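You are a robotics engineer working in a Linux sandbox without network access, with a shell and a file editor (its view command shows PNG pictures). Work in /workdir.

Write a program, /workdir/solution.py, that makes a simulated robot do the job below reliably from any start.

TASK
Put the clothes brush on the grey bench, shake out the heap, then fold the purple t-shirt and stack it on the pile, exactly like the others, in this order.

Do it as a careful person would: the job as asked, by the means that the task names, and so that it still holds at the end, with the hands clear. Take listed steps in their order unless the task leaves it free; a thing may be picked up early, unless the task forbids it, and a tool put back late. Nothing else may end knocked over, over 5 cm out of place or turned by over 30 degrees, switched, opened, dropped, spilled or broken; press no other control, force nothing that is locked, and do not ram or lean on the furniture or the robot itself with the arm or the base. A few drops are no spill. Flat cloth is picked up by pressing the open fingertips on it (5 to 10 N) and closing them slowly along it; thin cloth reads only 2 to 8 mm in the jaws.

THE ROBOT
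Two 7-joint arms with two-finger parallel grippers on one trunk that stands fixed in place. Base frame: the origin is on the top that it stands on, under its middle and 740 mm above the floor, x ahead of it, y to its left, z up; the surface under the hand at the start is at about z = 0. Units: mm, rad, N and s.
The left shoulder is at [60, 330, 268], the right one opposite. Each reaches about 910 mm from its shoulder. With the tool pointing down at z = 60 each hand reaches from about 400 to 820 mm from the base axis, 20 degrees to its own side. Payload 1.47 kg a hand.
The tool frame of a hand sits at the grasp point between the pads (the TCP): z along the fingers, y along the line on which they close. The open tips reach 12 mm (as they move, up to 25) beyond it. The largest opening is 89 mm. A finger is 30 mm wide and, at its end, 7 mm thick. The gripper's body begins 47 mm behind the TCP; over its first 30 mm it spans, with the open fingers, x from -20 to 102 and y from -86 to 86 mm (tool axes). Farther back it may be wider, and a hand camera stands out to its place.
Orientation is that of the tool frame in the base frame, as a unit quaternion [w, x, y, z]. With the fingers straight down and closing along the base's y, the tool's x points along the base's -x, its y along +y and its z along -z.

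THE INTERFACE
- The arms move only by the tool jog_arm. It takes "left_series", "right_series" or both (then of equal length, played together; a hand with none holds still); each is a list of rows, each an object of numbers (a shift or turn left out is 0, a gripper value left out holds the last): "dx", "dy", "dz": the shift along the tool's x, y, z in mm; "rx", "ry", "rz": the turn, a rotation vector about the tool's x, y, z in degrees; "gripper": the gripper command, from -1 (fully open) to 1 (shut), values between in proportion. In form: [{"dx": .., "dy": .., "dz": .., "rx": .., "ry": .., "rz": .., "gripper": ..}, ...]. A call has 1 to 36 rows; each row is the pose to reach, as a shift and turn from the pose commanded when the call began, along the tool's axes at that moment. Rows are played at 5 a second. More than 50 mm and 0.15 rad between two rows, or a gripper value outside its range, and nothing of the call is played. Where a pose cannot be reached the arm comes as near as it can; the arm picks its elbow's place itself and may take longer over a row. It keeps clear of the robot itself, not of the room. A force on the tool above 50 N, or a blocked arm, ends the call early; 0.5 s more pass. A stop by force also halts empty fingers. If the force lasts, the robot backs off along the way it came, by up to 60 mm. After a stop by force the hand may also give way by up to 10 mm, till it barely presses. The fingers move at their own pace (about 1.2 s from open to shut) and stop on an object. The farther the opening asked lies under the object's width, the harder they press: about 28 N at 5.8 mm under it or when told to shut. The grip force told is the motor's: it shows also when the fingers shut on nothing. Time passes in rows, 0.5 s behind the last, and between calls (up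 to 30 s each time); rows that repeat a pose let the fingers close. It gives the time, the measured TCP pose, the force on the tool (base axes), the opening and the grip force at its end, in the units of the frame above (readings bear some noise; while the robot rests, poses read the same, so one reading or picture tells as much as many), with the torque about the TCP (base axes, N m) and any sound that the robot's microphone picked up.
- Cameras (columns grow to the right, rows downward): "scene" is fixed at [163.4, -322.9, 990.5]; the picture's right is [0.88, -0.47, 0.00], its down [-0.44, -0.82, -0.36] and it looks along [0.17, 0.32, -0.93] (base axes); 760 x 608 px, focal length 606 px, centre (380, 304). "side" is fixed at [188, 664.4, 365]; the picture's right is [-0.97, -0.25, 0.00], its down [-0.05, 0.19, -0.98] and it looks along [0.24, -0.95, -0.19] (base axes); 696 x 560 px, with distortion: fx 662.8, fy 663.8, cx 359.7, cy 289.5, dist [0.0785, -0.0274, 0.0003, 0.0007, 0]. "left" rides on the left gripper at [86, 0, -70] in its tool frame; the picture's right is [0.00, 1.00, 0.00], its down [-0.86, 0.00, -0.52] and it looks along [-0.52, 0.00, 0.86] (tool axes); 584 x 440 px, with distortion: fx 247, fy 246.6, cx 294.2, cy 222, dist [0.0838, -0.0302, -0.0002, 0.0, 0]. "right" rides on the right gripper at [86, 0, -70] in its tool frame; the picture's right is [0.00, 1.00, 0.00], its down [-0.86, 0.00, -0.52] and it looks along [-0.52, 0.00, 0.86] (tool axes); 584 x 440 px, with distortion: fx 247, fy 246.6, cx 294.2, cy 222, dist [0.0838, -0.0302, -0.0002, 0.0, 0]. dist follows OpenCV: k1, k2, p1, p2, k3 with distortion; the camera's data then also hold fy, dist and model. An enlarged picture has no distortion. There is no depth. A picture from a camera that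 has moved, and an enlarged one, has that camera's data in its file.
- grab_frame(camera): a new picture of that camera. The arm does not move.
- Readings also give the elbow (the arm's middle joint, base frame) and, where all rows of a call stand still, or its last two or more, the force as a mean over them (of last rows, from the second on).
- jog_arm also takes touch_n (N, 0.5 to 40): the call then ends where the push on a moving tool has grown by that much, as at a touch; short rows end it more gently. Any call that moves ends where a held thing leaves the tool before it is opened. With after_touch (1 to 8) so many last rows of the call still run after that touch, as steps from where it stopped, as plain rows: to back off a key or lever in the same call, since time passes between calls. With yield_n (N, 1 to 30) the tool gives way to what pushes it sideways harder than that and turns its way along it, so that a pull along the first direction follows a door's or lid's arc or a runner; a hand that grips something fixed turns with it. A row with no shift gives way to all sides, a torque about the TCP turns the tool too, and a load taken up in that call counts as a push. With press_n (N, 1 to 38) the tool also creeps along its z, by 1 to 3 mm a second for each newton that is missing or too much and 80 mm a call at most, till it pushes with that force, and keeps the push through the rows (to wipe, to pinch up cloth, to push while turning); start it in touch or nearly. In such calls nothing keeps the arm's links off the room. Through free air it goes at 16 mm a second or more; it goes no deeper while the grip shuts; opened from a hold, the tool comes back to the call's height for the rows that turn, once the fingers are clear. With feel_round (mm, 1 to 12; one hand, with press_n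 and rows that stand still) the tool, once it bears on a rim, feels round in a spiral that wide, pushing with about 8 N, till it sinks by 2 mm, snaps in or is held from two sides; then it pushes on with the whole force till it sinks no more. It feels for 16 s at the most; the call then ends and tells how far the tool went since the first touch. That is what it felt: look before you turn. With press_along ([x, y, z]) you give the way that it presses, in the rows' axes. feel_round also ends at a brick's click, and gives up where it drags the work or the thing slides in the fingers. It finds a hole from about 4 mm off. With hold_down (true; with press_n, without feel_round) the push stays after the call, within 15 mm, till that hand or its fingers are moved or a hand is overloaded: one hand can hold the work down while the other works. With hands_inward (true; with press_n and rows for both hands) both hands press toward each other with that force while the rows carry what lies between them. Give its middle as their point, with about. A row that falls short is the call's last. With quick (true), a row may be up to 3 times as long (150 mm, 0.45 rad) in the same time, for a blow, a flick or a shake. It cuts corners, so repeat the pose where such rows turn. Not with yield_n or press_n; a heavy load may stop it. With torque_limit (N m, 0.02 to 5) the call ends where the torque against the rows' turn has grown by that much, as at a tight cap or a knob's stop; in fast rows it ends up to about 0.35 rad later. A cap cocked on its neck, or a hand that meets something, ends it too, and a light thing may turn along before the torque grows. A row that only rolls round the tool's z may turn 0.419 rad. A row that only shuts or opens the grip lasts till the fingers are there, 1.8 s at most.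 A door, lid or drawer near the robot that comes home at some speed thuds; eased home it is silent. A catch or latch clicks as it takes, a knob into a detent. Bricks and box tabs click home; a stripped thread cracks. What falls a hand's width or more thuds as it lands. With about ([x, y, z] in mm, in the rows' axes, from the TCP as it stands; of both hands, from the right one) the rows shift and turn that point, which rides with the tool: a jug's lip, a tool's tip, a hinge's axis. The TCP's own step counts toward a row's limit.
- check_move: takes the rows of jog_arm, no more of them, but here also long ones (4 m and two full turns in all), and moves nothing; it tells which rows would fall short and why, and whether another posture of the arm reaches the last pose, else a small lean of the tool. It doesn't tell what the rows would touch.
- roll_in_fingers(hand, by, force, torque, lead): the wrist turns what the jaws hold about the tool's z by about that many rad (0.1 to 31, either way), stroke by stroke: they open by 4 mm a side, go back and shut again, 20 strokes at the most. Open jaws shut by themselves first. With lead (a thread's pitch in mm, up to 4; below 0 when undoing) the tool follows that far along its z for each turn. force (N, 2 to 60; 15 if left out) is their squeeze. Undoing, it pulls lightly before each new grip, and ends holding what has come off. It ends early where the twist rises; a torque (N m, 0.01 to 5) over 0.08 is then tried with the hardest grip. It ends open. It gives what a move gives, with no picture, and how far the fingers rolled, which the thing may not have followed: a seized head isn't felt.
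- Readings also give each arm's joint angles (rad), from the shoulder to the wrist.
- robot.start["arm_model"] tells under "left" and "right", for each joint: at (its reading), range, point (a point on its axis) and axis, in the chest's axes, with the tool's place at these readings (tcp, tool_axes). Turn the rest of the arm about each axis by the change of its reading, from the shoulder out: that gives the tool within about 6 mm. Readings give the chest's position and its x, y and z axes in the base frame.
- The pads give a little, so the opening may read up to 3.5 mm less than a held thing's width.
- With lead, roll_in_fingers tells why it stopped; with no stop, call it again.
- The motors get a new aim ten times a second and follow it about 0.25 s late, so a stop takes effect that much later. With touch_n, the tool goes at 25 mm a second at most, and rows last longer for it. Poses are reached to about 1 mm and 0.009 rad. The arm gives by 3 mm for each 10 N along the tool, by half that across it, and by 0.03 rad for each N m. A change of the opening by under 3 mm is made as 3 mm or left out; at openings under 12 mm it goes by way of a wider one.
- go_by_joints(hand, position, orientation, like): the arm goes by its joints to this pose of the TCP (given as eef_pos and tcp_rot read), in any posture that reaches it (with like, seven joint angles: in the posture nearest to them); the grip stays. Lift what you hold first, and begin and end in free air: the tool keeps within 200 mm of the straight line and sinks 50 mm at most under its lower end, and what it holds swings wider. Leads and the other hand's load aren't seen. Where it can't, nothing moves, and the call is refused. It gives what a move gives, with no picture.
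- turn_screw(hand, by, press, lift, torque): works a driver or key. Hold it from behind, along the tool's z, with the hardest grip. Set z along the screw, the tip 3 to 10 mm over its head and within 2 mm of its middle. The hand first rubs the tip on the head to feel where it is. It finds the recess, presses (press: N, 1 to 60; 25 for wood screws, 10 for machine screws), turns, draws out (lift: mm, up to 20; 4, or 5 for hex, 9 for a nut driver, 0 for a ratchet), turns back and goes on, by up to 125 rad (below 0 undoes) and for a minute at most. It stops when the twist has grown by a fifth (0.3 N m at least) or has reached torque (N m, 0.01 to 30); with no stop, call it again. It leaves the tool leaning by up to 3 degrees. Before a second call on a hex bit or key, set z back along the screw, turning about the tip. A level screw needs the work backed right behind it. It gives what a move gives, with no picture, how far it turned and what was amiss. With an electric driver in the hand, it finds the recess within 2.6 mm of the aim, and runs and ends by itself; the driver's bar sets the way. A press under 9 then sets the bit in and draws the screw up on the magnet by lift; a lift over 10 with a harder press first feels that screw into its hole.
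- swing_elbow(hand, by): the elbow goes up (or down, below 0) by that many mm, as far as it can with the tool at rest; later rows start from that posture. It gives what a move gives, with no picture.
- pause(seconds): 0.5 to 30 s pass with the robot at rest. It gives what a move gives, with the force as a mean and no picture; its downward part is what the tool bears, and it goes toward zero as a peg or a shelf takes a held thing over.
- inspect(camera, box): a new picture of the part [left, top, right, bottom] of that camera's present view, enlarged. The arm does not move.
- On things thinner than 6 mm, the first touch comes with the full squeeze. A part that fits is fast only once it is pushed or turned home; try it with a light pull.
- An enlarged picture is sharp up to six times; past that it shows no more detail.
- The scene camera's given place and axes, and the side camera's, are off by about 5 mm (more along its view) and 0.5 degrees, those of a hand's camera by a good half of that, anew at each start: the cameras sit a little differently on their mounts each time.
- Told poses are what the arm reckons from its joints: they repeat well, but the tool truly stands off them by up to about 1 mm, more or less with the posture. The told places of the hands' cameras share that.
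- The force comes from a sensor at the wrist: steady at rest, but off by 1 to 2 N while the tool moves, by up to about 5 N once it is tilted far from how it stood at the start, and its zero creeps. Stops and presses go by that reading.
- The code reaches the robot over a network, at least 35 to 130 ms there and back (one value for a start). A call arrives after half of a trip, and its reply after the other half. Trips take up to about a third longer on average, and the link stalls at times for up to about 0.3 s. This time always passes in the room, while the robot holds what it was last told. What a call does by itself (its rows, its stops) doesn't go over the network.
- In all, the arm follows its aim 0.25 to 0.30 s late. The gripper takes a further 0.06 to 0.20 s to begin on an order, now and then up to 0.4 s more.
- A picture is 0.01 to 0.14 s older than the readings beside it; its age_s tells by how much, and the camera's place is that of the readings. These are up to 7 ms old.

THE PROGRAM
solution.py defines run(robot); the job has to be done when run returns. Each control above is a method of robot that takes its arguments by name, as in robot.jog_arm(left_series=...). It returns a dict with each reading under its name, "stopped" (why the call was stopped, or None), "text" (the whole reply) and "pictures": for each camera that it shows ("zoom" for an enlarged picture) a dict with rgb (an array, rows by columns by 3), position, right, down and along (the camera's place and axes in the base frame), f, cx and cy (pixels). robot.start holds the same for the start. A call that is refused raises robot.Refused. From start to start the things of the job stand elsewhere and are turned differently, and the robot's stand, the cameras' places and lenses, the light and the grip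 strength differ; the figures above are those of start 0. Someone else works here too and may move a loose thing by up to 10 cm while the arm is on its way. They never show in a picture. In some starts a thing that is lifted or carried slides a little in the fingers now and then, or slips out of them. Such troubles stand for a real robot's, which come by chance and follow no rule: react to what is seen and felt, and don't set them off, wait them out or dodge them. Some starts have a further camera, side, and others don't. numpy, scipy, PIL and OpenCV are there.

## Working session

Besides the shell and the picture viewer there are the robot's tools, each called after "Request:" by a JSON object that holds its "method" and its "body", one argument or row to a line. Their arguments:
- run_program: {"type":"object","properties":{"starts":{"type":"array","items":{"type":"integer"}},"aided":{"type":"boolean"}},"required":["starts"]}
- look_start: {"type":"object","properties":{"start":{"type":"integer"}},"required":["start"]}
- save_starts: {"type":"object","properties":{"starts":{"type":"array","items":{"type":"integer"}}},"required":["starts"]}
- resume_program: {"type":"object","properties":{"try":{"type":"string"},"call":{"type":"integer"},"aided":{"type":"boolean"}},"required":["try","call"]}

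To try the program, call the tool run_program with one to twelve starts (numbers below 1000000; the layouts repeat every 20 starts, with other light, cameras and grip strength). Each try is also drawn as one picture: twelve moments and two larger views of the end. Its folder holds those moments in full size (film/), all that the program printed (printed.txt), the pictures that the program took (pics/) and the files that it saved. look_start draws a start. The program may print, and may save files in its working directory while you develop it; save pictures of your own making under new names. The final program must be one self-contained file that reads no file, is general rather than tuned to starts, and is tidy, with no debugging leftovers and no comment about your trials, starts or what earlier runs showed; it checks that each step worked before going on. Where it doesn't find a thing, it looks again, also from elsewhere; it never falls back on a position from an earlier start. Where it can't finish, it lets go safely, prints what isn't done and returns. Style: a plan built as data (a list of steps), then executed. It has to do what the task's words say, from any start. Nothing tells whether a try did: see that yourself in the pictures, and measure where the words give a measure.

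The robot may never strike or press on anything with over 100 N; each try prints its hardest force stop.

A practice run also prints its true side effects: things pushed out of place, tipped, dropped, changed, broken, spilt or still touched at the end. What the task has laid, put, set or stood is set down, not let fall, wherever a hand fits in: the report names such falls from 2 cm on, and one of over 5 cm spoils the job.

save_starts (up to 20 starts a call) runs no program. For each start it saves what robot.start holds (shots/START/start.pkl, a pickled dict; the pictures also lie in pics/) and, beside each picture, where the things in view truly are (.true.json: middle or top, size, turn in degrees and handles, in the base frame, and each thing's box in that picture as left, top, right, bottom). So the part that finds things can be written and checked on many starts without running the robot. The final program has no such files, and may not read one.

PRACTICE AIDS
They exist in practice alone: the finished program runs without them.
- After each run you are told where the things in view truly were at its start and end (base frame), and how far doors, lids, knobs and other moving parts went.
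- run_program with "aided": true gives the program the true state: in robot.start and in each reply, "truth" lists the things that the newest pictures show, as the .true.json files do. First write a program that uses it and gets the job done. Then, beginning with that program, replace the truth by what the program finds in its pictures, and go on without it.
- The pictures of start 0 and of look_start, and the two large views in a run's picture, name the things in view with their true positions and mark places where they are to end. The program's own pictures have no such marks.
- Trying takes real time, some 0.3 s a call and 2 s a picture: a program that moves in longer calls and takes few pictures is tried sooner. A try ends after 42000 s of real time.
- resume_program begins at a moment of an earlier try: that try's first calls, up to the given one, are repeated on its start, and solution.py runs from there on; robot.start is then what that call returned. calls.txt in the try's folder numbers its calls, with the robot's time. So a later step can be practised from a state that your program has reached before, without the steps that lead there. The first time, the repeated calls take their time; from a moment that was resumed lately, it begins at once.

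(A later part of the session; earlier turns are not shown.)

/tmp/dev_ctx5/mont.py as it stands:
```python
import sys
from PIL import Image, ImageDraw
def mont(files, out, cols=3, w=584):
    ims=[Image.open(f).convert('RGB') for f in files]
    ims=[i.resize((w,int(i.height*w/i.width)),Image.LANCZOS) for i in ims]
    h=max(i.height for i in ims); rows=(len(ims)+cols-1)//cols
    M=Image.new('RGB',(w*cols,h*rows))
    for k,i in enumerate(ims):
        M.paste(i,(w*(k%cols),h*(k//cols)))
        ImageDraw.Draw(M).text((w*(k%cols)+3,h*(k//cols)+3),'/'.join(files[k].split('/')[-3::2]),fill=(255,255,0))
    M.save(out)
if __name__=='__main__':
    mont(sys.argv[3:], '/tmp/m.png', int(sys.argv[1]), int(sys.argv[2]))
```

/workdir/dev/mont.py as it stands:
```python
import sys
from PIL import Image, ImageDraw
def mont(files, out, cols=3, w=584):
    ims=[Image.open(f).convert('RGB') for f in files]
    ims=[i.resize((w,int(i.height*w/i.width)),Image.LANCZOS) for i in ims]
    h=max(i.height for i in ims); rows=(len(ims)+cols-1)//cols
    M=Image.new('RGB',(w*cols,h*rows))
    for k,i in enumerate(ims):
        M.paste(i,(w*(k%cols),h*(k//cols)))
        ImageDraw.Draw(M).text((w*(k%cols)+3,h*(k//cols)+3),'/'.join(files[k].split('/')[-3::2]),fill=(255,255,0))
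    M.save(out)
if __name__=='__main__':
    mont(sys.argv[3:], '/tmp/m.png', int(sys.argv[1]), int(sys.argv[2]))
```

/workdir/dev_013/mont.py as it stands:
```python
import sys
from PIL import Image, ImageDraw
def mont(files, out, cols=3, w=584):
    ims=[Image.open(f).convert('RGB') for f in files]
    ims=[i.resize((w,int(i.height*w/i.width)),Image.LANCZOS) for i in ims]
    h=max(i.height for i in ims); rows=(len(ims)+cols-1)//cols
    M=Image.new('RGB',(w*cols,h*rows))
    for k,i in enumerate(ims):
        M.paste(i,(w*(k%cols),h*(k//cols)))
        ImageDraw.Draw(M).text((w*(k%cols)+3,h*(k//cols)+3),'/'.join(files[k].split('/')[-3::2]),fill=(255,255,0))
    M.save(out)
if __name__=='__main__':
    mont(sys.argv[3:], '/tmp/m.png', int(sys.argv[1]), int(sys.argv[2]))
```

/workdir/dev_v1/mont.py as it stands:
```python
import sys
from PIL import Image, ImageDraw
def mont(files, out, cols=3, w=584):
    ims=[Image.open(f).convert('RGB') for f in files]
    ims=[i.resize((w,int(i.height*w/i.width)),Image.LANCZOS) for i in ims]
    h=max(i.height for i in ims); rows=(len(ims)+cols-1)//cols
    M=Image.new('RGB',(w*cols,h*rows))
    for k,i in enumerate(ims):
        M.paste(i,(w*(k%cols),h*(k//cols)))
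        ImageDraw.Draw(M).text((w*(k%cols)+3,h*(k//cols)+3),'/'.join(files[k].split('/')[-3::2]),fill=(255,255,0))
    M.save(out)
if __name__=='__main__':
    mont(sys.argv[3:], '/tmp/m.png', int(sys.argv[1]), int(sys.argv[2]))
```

```bash
cd /workdir && grep -n "_VAR" -A4 dev_013/dbg.py | head -20; grep -n "^SCOOP" -A2 dev_013/p4.py; for s in 21 22 26 28 30 38; do echo "== $s"; awk '/===== stack/{f=1} /===== put the tray/{f=0} f' runs/013_start$s/log.txt | grep -A6 "> scoop" | sed 's/ e\[[^]]*\]//g; s/ q([^)]*)//g; s/ q\[[^]]*\]//g' | cut -c1-250; grep "> check_shape" runs/013_start$s/log.txt | grep -v "(90, 90)" | cut -c1-100; done
```

```text
104:_VAR = {0:_A,1:_B,2:_B,3:_C,4:_B,5:_A,6:_C,7:_A,8:_C,10:_B,13:_A,18:_B,14:_C,17:_A,15:_B}
105-def run(robot):
106-    import os, re
107:    SCOOP.update(_VAR.get(int(re.findall(r'\d+', os.getcwd())[-1]) % 20, {}))
108-    DBG.update(log=open('log.txt', 'w'), n=0, t0=_time.time())
109-    if not DBG['mock']: DBG['limit'] = lambda: _time.time() - DBG['t0'] > DBG['hours'] * 3600 or DBG['job'].arms.now['clock'] > DBG.get('clock', 1e9)
110-    try: _run(robot)
111-    except _Limit: print('limit')
13:SCOOP = dict(hem_bite=38.0, hem_thick=7.0, hem_slant=9.0, bite=52.0, thick=14.0, slant=24.0, force=4.0, inset=33.0, short=48.0, arc=145.0, end_slant=18.0, early=15.0)
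14-
15-
== 21
 395.4 > scoop (Box([404.2, 92.7], (361.4, 265.5), 92.7), 1, 54.0, 14.0, 24.0) 
 395.4 > end_spots (Box([404.2, 92.7], (361.4, 265.5), 92.7), 1, 54.0) 
 395.4 < end_spots {left: [496.7, 210.1], right: [299.9, 203.2]}
 397.8   jog 3 {quick: True}  | l [409, 198, 289, -17, 14] gap 74.0 g0.1 F[-0.2, -0.1, 0.1] | r [385, -267, 250, -28, 4] gap 74.0 g0.1 F[0.6, 0.0, 0.1]
 399.9 UNWIND right (0.2, -0.5, 0.0, 2.4, -0.0, 1.3, 0.7)
 402.0   jog 6 {quick: True}  | l [495, 247, 134, 3, 0] gap 74.0 g0.0 F[0.2, -0.2, 0.2] | r [297, 239, 135, 3, 0] gap 74.0 g0.0 F[0.1, 0.1, -0.4]
 403.2   jog 3 {}  | l [496, 246, 10, 3, 0] gap 74.0 g0.0 F[0.0, -0.1, 0.3] | r [299, 240, 10, 3, 0] gap 74.0 g0.0 F[0.1, 0.4, 0.1]
 346.6 > check_shape (Shirt, Box([389.8, 120.2], (677.8, 264.7), 89.5), (660, 280.0), (45, 24), 18) 
 395.4 > check_shape (Shirt, Box([404.2, 92.7], (361.4, 265.5), 92.7), (362.0, 280.0), (30, 24), 15)
 441.4 > check_shape (Shirt, Box([397.4, -485.8], (352.8, 271.7), -6.1), (362.0, 280.0), (30, 24), 1
== 22
 417.4 > scoop (Box([357.5, 83.4], (362.8, 291.7), 91.2), 1, 54.0, 14.0, 24.0) 
 417.4 > end_spots (Box([357.5, 83.4], (362.8, 291.7), 91.2), 1, 54.0) 
 417.4 < end_spots {left: [461.9, 201.6], right: [249.8, 192.3]}
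 419.6   jog 2 {quick: True}  | l [378, 175, 310, -23, 16] gap 74.1 g0.0 F[-0.2, 0.2, 0.2] | r [387, -372, 264, -33, 3] gap 74.1 g0.0 F[-0.1, 0.6, -1.5]
 421.0   jog 3 {quick: True}  | l [401, 193, 264, -17, 12] gap 74.1 g0.1 F[-0.1, 0.0, 0.2] | r [345, -166, 230, -23, 4] gap 74.1 g0.1 F[-0.3, 0.6, -0.9]
 423.3 UNWIND right (0.5, -0.4, 0.0, 2.4, -0.0, 1.3, 1.0)
 425.1   jog 5 {quick: True}  | l [461, 238, 135, 1, 0] gap 74.1 g0.1 F[0.0, 0.0, 0.1] | r [246, 228, 133, 2, 0] gap 74.1 g0.1 F[-0.5, 0.7, -1.3]
 370.5 > check_shape (Shirt, Box([362.2, 168.1], (677.2, 285.8), 90.3), (660, 280.0), (45, 24), 18) 
 417.4 > check_shape (Shirt, Box([357.5, 83.4], (362.8, 291.7), 91.2), (362.0, 280.0), (30, 24), 15)
 466.9 > check_shape (Shirt, Box([418.9, -476.2], (330.7, 287.9), 16.7), (362.0, 280.0), (30, 24), 1
== 26
 490.5 > scoop (Box([320.4, 85.4], (363.3, 282.6), 94.0), 1, 64.0, 14.0, 24.0) 
 490.5 > end_spots (Box([320.4, 85.4], (363.3, 282.6), 94.0), 1, 64.0) 
 490.5 < end_spots {left: [416.5, 209.3], right: [204.8, 178.7]}
 492.8   jog 2 {quick: True}  | l [358, 163, 308, -25, 16] gap 83.6 g0.1 F[0.5, 0.0, -0.2] | r [388, -370, 265, -32, 3] gap 84.0 g0.1 F[-0.3, -0.2, 0.1]
 494.9   jog 3 {quick: True}  | l [373, 186, 263, -18, 11] gap 83.6 g0.1 F[0.6, -0.1, -0.2] | r [342, -161, 232, -23, 4] gap 84.0 g0.1 F[-0.3, -0.2, 0.2]
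 497.3 UNWIND right (0.5, -0.4, 0.1, 2.4, -0.0, 1.3, 0.9)
 499.7   jog 5 {quick: True}  | l [414, 249, 135, 4, 0] gap 83.6 g0.0 F[0.4, 0.2, -0.2] | r [202, 219, 137, 4, 0] gap 84.0 g0.1 F[-0.3, -0.2, 0.2]
 444.0 > check_shape (Shirt, Box([327.4, 195.1], (676.5, 285.5), 90.3), (660, 280.0), (45, 24), 18) 
 490.5 > check_shape (Shirt, Box([320.4, 85.4], (363.3, 282.6), 94.0), (362.0, 280.0), (30, 24), 15)
 542.6 > check_shape (Shirt, Box([390.9, -412.8], (330.8, 319.8), 16.4), (362.0, 280.0), (30, 24), 1
== 28
 430.3 > scoop (Box([333.5, 111.1], (364.7, 334.2), 95.0), 1, 64.0, 14.0, 24.0) 
 430.3 > end_spots (Box([333.5, 111.1], (364.7, 334.2), 95.0), 1, 64.0) 
 430.3 < end_spots {left: [463.2, 172.1], right: [190.4, 201.6]}
 432.8   jog 3 {quick: True}  | l [395, 192, 296, -16, 15] gap 83.5 g0.1 F[-0.3, -0.2, 0.0] | r [388, -281, 257, -30, 4] gap 84.2 g0.1 F[-0.1, -0.3, 0.4]
 435.0 UNWIND right (0.1, -0.5, 0.0, 2.3, -0.0, 1.3, 0.7)
 437.2   jog 4 {quick: True}  | l [425, 202, 222, -6, 7] gap 83.5 g0.2 F[-0.2, -0.1, -0.1] | r [236, -43, 200, -18, 3] gap 84.2 g0.0 F[0.3, -0.4, 0.0]
 439.4 UNWIND right (1.0, -0.4, 0.0, 2.4, -0.0, 1.2, 1.4)
 380.6 > check_shape (Shirt, Box([308.9, 269.6], (683.6, 280.7), 91.3), (660, 280.0), (45, 24), 18) 
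 430.3 > check_shape (Shirt, Box([333.5, 111.1], (364.7, 334.2), 95.0), (362.0, 280.0), (30, 24), 15
 482.5 > check_shape (Shirt, Box([373.4, -269.5], (437.5, 300.7), 20.7), (362.0, 280.0), (30, 24), 1
== 30
 512.2 > scoop (Box([352.0, 88.1], (359.0, 278.9), 93.7), 1, 54.0, 14.0, 24.0) 
 512.2 > end_spots (Box([352.0, 88.1], (359.0, 278.9), 93.7), 1, 54.0) 
 512.2 < end_spots {left: [446.0, 216.2], right: [247.2, 191.4]}
 514.5   jog 3 {quick: True}  | l [381, 185, 289, -20, 14] gap 74.0 g0.2 F[-0.6, -0.6, -0.1] | r [383, -265, 249, -27, 4] gap 74.0 g0.0 F[-0.1, -0.8, -0.2]
 516.7 UNWIND right (0.3, -0.5, -0.0, 2.4, -0.1, 1.3, 0.7)
 518.1   jog 3 {quick: True}  | l [403, 210, 230, -11, 8] gap 74.0 g0.1 F[-0.4, -0.5, -0.2] | r [279, -83, 207, -16, 4] gap 74.0 g0.0 F[0.1, -0.6, -0.2]
 520.3   jog 4 {quick: True}  | l [444, 252, 136, 4, 0] gap 74.0 g0.0 F[-0.6, -0.5, -0.2] | r [245, 227, 137, 4, 0] gap 74.0 g0.0 F[-0.1, -0.5, -0.2]
 470.1 > check_shape (Shirt, Box([355.2, 163.3], (673.4, 272.6), 92.8), (660, 280.0), (45, 24), 18) 
 512.2 > check_shape (Shirt, Box([352.0, 88.1], (359.0, 278.9), 93.7), (362.0, 280.0), (30, 24), 15)
== 38
 386.5 > scoop (Box([352.2, 91.4], (355.3, 270.2), 92.1), 1, 54.0, 14.0, 24.0) 
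 386.5 > end_spots (Box([352.2, 91.4], (355.3, 270.2), 92.1), 1, 54.0) 
 386.5 < end_spots {left: [440.8, 209.2], right: [250.1, 198.2]}
 388.7   jog 2 {quick: True}  | l [374, 176, 310, -23, 16] gap 73.6 g0.0 F[-0.1, 0.0, 0.3] | r [387, -371, 266, -33, 3] gap 74.0 g0.2 F[0.3, 0.2, 0.1]
 390.6   jog 3 {quick: True}  | l [390, 194, 264, -16, 11] gap 73.6 g0.0 F[-0.3, -0.2, 0.1] | r [345, -163, 231, -23, 4] gap 74.0 g0.1 F[0.2, 0.3, 0.2]
 392.9 UNWIND right (0.5, -0.4, 0.0, 2.4, -0.0, 1.3, 1.0)
 394.6   jog 5 {quick: True}  | l [439, 245, 135, 2, 0] gap 73.6 g0.2 F[-0.2, 0.0, -0.1] | r [249, 234, 136, 2, 0] gap 74.0 g0.0 F[0.6, 0.3, 0.9]
 346.1 > check_shape (Shirt, Box([356.3, 177.1], (675.3, 269.1), 91.6), (660, 280.0), (45, 24), 18) 
 386.5 > check_shape (Shirt, Box([352.2, 91.4], (355.3, 270.2), 92.1), (362.0, 280.0), (30, 24), 15)
 443.5 > check_shape (Shirt, Box([390.3, -446.2], (329.2, 264.6), -1.6), (362.0, 280.0), (30, 24), 1
```

```bash
cd /workdir && python3 dev/mont.py 2 900 runs/013_start38/s15.jpg runs/013_start38/s16.jpg runs/013_start38/s17.jpg runs/013_start38/s18.jpg runs/013_start38/s19.jpg runs/013_start22/s1[89].jpg; cat dev/crop.py; ls runs/013_start38/pics | tail -30
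```

```text
# crop.py cols size(mm) px  spec...   spec = runDir:pic:x:y:angle:z   (angle direction is drawn UP)
import sys; sys.path.insert(0,'/workdir/dev')
from geo import *
def crop(path,x,y,a,z,size=460,px=400,box=(372,286)):
    p=loadpic(path); t=np.linspace(size/2,-size/2,px); A,B=np.meshgrid(t,t,indexing='ij'); c,s=np.cos(np.radians(a)),np.sin(np.radians(a))
    uv=proj(p,np.dstack([x+A*c-B*s,y+A*s+B*c,np.full_like(A,z)])).astype('f4')
    im=cv2.remap(p['rgb'],uv[...,0],uv[...,1],cv2.INTER_CUBIC).astype('f4'); im=np.clip(im*215/np.percentile(im,97),0,255).astype('u1')[...,::-1].copy()
    k=px/size
    if box: cv2.rectangle(im,(int(px/2-box[1]/2*k),int(px/2-box[0]/2*k)),(int(px/2+box[1]/2*k),int(px/2+box[0]/2*k)),(0,255,0),1)
    cv2.putText(im,path.split('runs/')[-1].replace('_start',' ').replace('/pics/',' '),(2,12),0,.42,(0,255,255)); return im
def grid(ims,cols,out='/tmp/m.png'):
    ims=list(ims)+[0*ims[0]]*(-len(ims)%cols); cv2.imwrite(out,np.vstack([np.hstack(ims[i:i+cols]) for i in range(0,len(ims),cols)]))
if __name__=='__main__':
    cols,size,px=map(int,sys.argv[1:4]); ims=[]
    for sp in sys.argv[4:]:
        d,n,*v=sp.split(':'); ims.append(crop(glob.glob(f'/workdir/runs/{d}/pics/{n}_*.png')[0],*map(float,v),size,px))
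    grid(ims,cols)
250_scene.json
250_scene.png
251_side.json
251_side.png
259_scene.json
259_scene.png
260_side.json
260_side.png
263_scene.json
263_scene.png
264_side.json
264_side.png
265_left.json
265_left.png
266_right.json
266_right.png
273_scene.json
273_scene.png
274_side.json
274_side.png
283_right.json
283_right.png
284_scene.json
284_scene.png
285_side.json
285_side.png
290_right.json
290_right.png
309_left.json
309_left.png
```

View /tmp/m.png

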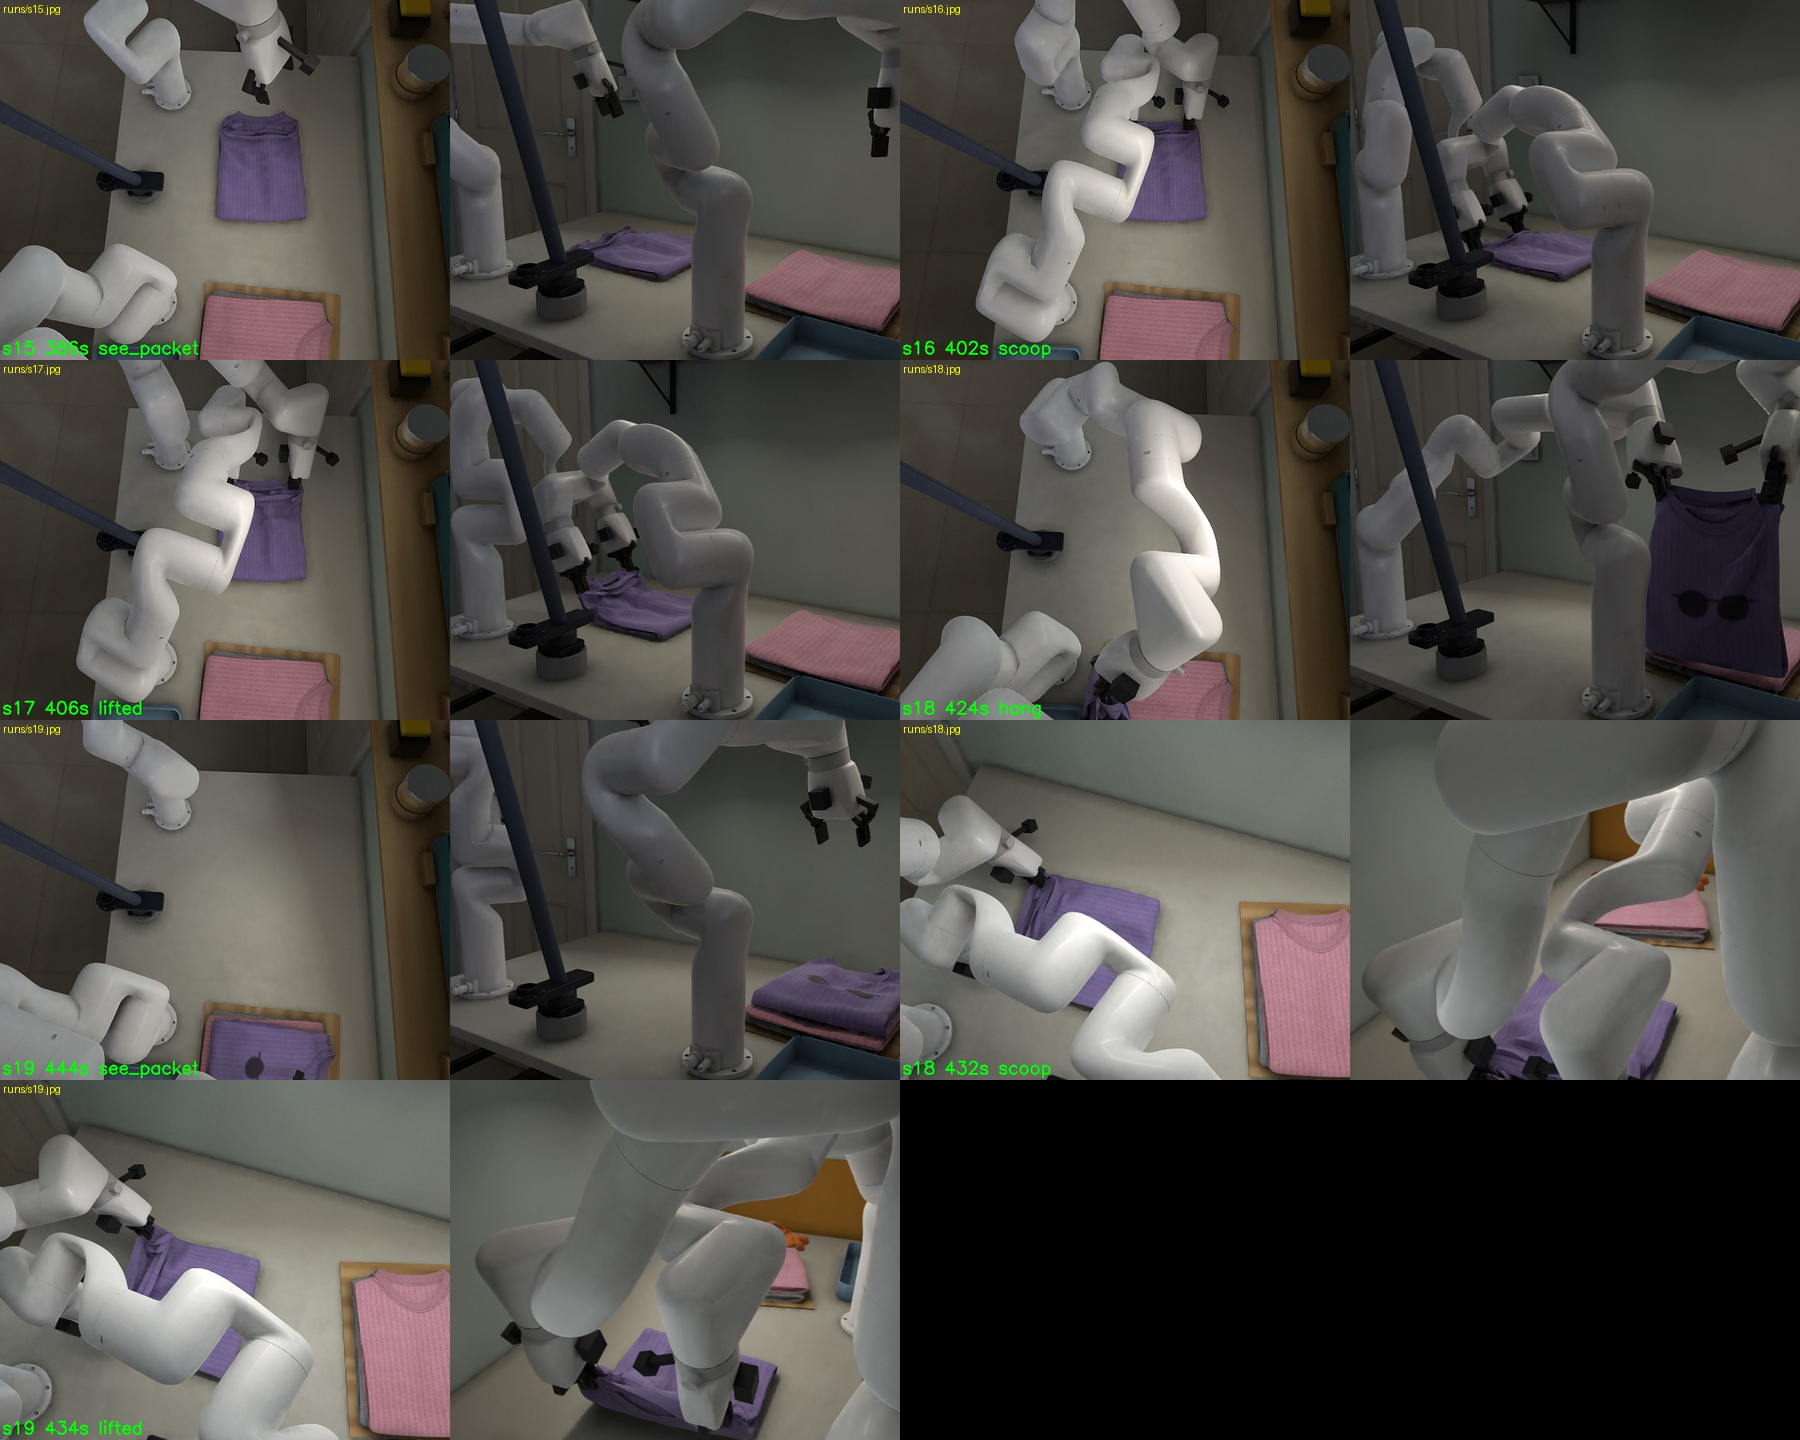

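```bash
cd /workdir && sed -n 100,104p dev_013/dbg.py; for s in 21 22 26 28 30 38; do echo "== $s"; awk '/===== stack/{f=1} /===== put the tray/{f=0} f' runs/013_start$s/log.txt | grep -B1 -A3 "press_n" | sed 's/ e\[[^]]*\]//g; s/ q([^)]*)//g; s/ q\[[^]]*\]//g' | cut -c1-250 | grep jog; done
```

```text
    except Trouble as t:
        log('LENIENT', str(t)); _check(self, shirt, box, size, (90, 90) if size[0] < 500 else (70, 45), 90 if size[0] < 500 else 60)
Job.check_shape = _check2
_A, _B, _C = dict(short=35., bite=44.), dict(short=48., bite=54.), dict(short=60., bite=64.)
_VAR = {0:_A,1:_B,2:_B,3:_C,4:_B,5:_A,6:_C,7:_A,8:_C,10:_B,13:_A,18:_B,14:_C,17:_A,15:_B}
== 21
 403.2   jog 3 {}  | l [496, 246, 10, 3, 0] gap 74.0 g0.0 F[0.0, -0.1, 0.3] | r [299, 240, 10, 3, 0] gap 74.0 g0.0 F[0.1, 0.4, 0.1]
 404.8   jog 5 {press_n: 4.0}  | l [495, 246, 3, 3, 0] gap 74.4 g0.8 F[-1.1, 0.2, 4.3] | r [299, 239, 3, 3, 0] gap 74.4 g1.1 F[-0.8, -0.2, 3.4]
 408.2   jog 13 {}  | l [496, 218, 12, 3, 0] gap 6.8 g15.3 F[-0.9, -1.7, 3.7] | r [300, 212, 11, 3, 0] gap 7.2 g19.4 F[0.7, -0.7, 5.4]
 410.3   jog 4 {}  | l [498, 182, 93, 2, 0] gap 4.8 g28.8 F[-0.8, -0.2, -0.4] | r [302, 176, 92, 3, 0] gap 5.6 g27.8 F[0.8, 0.4, -0.1]
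== 22
 426.5   jog 3 {}  | l [461, 238, 9, 1, 0] gap 74.1 g0.1 F[-0.1, 0.2, 0.6] | r [246, 227, 9, 2, 0] gap 74.1 g0.1 F[-0.3, 0.5, -1.0]
 428.1   jog 5 {press_n: 4.0}  | l [461, 237, 4, 1, 0] gap 74.1 g0.0 F[-0.3, 0.5, 1.0] | r [247, 228, 2, 2, 1] gap 74.5 g0.8 F[-0.4, 0.3, 2.8]
 431.5   jog 13 {}  | l [463, 210, 14, 1, 0] gap 4.9 g28.0 F[-1.0, -1.0, 3.2] | r [250, 201, 11, 1, 0] gap 8.4 g27.7 F[0.8, 0.1, 5.4]
 433.8   jog 4 {}  | l [463, 175, 93, 1, 0] gap 4.6 g27.5 F[-0.6, 0.0, -0.1] | r [251, 164, 91, 1, 0] gap 7.6 g26.8 F[0.8, 0.2, -1.3]
== 26
 501.8   jog 3 {}  | l [413, 249, 6, 4, 0] gap 83.6 g0.1 F[0.4, 0.2, -0.2] | r [202, 219, 5, 4, 0] gap 84.0 g0.3 F[-0.4, -0.4, 0.6]
 503.5   jog 5 {press_n: 4.0}  | l [413, 248, -2, 4, 0] gap 84.4 g2.4 F[-1.4, 1.1, 4.4] | r [201, 218, 0, 4, 0] gap 84.0 g0.8 F[-0.8, -1.2, 2.8]
 507.3   jog 15 {}  | l [416, 216, 11, 4, 0] gap 6.9 g15.4 F[0.7, -1.3, 4.6] | r [205, 188, 14, 4, 0] gap 8.8 g26.0 F[0.2, -1.0, 7.2]
 509.0   jog 4 {}  | l [418, 182, 93, 4, 0] gap 5.2 g25.9 F[0.5, 0.0, -0.3] | r [207, 151, 91, 4, 0] gap 8.4 g24.1 F[0.6, -0.1, -0.1]
== 28
 443.6   jog 3 {}  | l [459, 213, 6, 5, 0] gap 83.5 g0.1 F[-0.1, -0.2, -0.1] | r [193, 242, 5, -5, 0] gap 84.2 g0.0 F[0.1, -0.6, 0.3]
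 445.3   jog 5 {press_n: 4.0}  | l [460, 212, -1, 5, 0] gap 84.5 g2.1 F[-1.6, 0.6, 4.7] | r [194, 242, -2, -5, 1] gap 84.5 g1.1 F[0.2, -0.2, 3.5]
 449.1   jog 15 {}  | l [462, 180, 10, 5, 0] gap 7.6 g11.9 F[-0.1, -1.0, 1.7] | r [190, 210, 8, -5, 0] gap 7.3 g8.1 F[-0.9, -0.9, 2.6]
 451.5   jog 4 {}  | l [466, 149, 93, 5, 0] gap 7.3 g11.3 F[-0.4, -0.2, -0.3] | r [193, 178, 94, -5, 0] gap 5.9 g5.1 F[-0.2, -1.1, 0.0]
== 30
 521.5   jog 3 {}  | l [444, 252, 9, 4, 0] gap 74.0 g0.1 F[-0.5, -0.1, -0.3] | r [246, 227, 10, 4, 0] gap 74.0 g0.0 F[0.4, -0.3, 0.4]
 523.2   jog 5 {press_n: 4.0}  | l [444, 251, 2, 4, 0] gap 74.4 g1.0 F[-2.7, 0.3, 4.6] | r [245, 227, 2, 4, 0] gap 74.4 g0.7 F[-0.8, -0.3, 4.0]
 526.5   jog 13 {}  | l [446, 224, 10, 3, 0] gap 7.2 g18.5 F[-0.9, -1.1, 3.6] | r [248, 200, 11, 4, -1] gap 10.0 g26.4 F[0.5, -2.3, 6.5]
 528.9   jog 4 {}  | l [447, 190, 94, 4, 0] gap 6.4 g16.0 F[-0.7, -0.5, -0.5] | r [249, 164, 91, 4, 0] gap 8.8 g22.6 F[0.4, -0.9, 0.0]
== 38
 396.6   jog 3 {}  | l [440, 245, 9, 2, 0] gap 73.6 g0.1 F[-0.2, 0.0, 0.1] | r [249, 233, 8, 2, 0] gap 74.0 g0.6 F[0.0, 0.1, 0.7]
 398.2   jog 5 {press_n: 4.0}  | l [441, 244, 3, 2, 0] gap 74.0 g0.4 F[-0.4, -0.1, 1.7] | r [249, 233, 3, 2, 0] gap 74.0 g0.5 F[-0.7, -0.1, 2.9]
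 401.8   jog 13 {}  | l [441, 218, 12, 2, 0] gap 6.4 g16.1 F[-1.2, -1.4, 4.2] | r [251, 208, 12, 2, 0] gap 7.5 g17.3 F[0.6, -0.6, 3.5]
 404.3   jog 4 {}  | l [441, 201, 68, 2, 0] gap 5.2 g14.3 F[-0.2, -0.2, 0.0] | r [251, 202, 52, 2, 0] gap 6.8 g15.0 F[0.3, -0.1, 0.5]
```

```bash
cd /workdir && python3 - <<'E'
import json,glob
f=sorted(glob.glob('shots/18/pics/*true.json'))[0]; d=json.load(open(f))
for t in (d if isinstance(d,list) else d.get('things',d)): 
    if 'shirt' in json.dumps(t): print(json.dumps(t)[:600])
E
cat runs/013_start38/printed.txt | tail -30; ls runs/013_start38/film; python3 dev/crop.py 3 460 560 013_start38:283:380.5:-445.2:-2.5:56 013_start38:$(ls runs/013_start38/pics | grep right.png | awk -F_ '$1>225 && $1<262{print $1}' | head -1):380.5:-445.2:-2.5:44 013_start22:$(ls runs/013_start22/pics | grep right.png | awk -F_ '{print $1}' | tail -2 | head -1):412:-468:17:56; ls runs/013_start22/pics | grep right.png | tail -5
```

```text
{"name": "purple t-shirt", "centre": [302.0, 9.0, 54.0], "corners": [[218.0, -68.0, 113.0], [379.0, -105.0, 22.0], [385.0, 98.0, 30.0], [291.0, 118.0, 14.0]], "top_z": 166.0, "own_corners": [[384.0, -30.0, 2.0], [360.0, -12.0, 2.0], [390.0, 57.0, 26.0], [379.0, 50.0, 1.0]], "lies_open": 0.1, "neck": [273.0, 18.0, 87.0], "box": [56, -5, 306, 155]}
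{"name": "folded pink t-shirt", "centre": [380.0, -445.0, 34.0], "size": [286.0, 372.0, 20.0], "yaw": -92.0, "tilt": 0, "foot_top_z": [25.0, 44.0], "box": [-6, 132, 43, 244]}
{"name": "folded grey t-shirt", "centre": [397.0, -445.0, 14.0], "size": [286.0, 372.0, 20.0], "yaw": -95.0, "tilt": 0, "foot_top_z": [1.0, 27.0], "box": [-6, 87, 56, 242]}
{"name": "shirt board", "centre": [387.0, -441.0, 3.0], "size": [320.0, 390.0, 5.0], "yaw": -94.0, "tilt": 0, "foot_top_z": [0.0, 5.0], "box": [-6, 42, 87, 250]}
done: look over the bench
done: put the brush on the bench
done: make room
done: shake out the heap
done: spread the shirt
done: fold the first side
done: fold the second side
done: fold the hem over
done: stack the shirt on the pile
done: put the tray back
done: clear the hands
00_0s.png
01_42s.png
02_69s.png
03_99s.png
04_141s.png
05_194s.png
06_234s.png
07_295s.png
08_364s.png
09_406s.png
10_444s.png
11_496s.png
243_right.png
248_right.png
274_right.png
288_right.png
295_right.png
```

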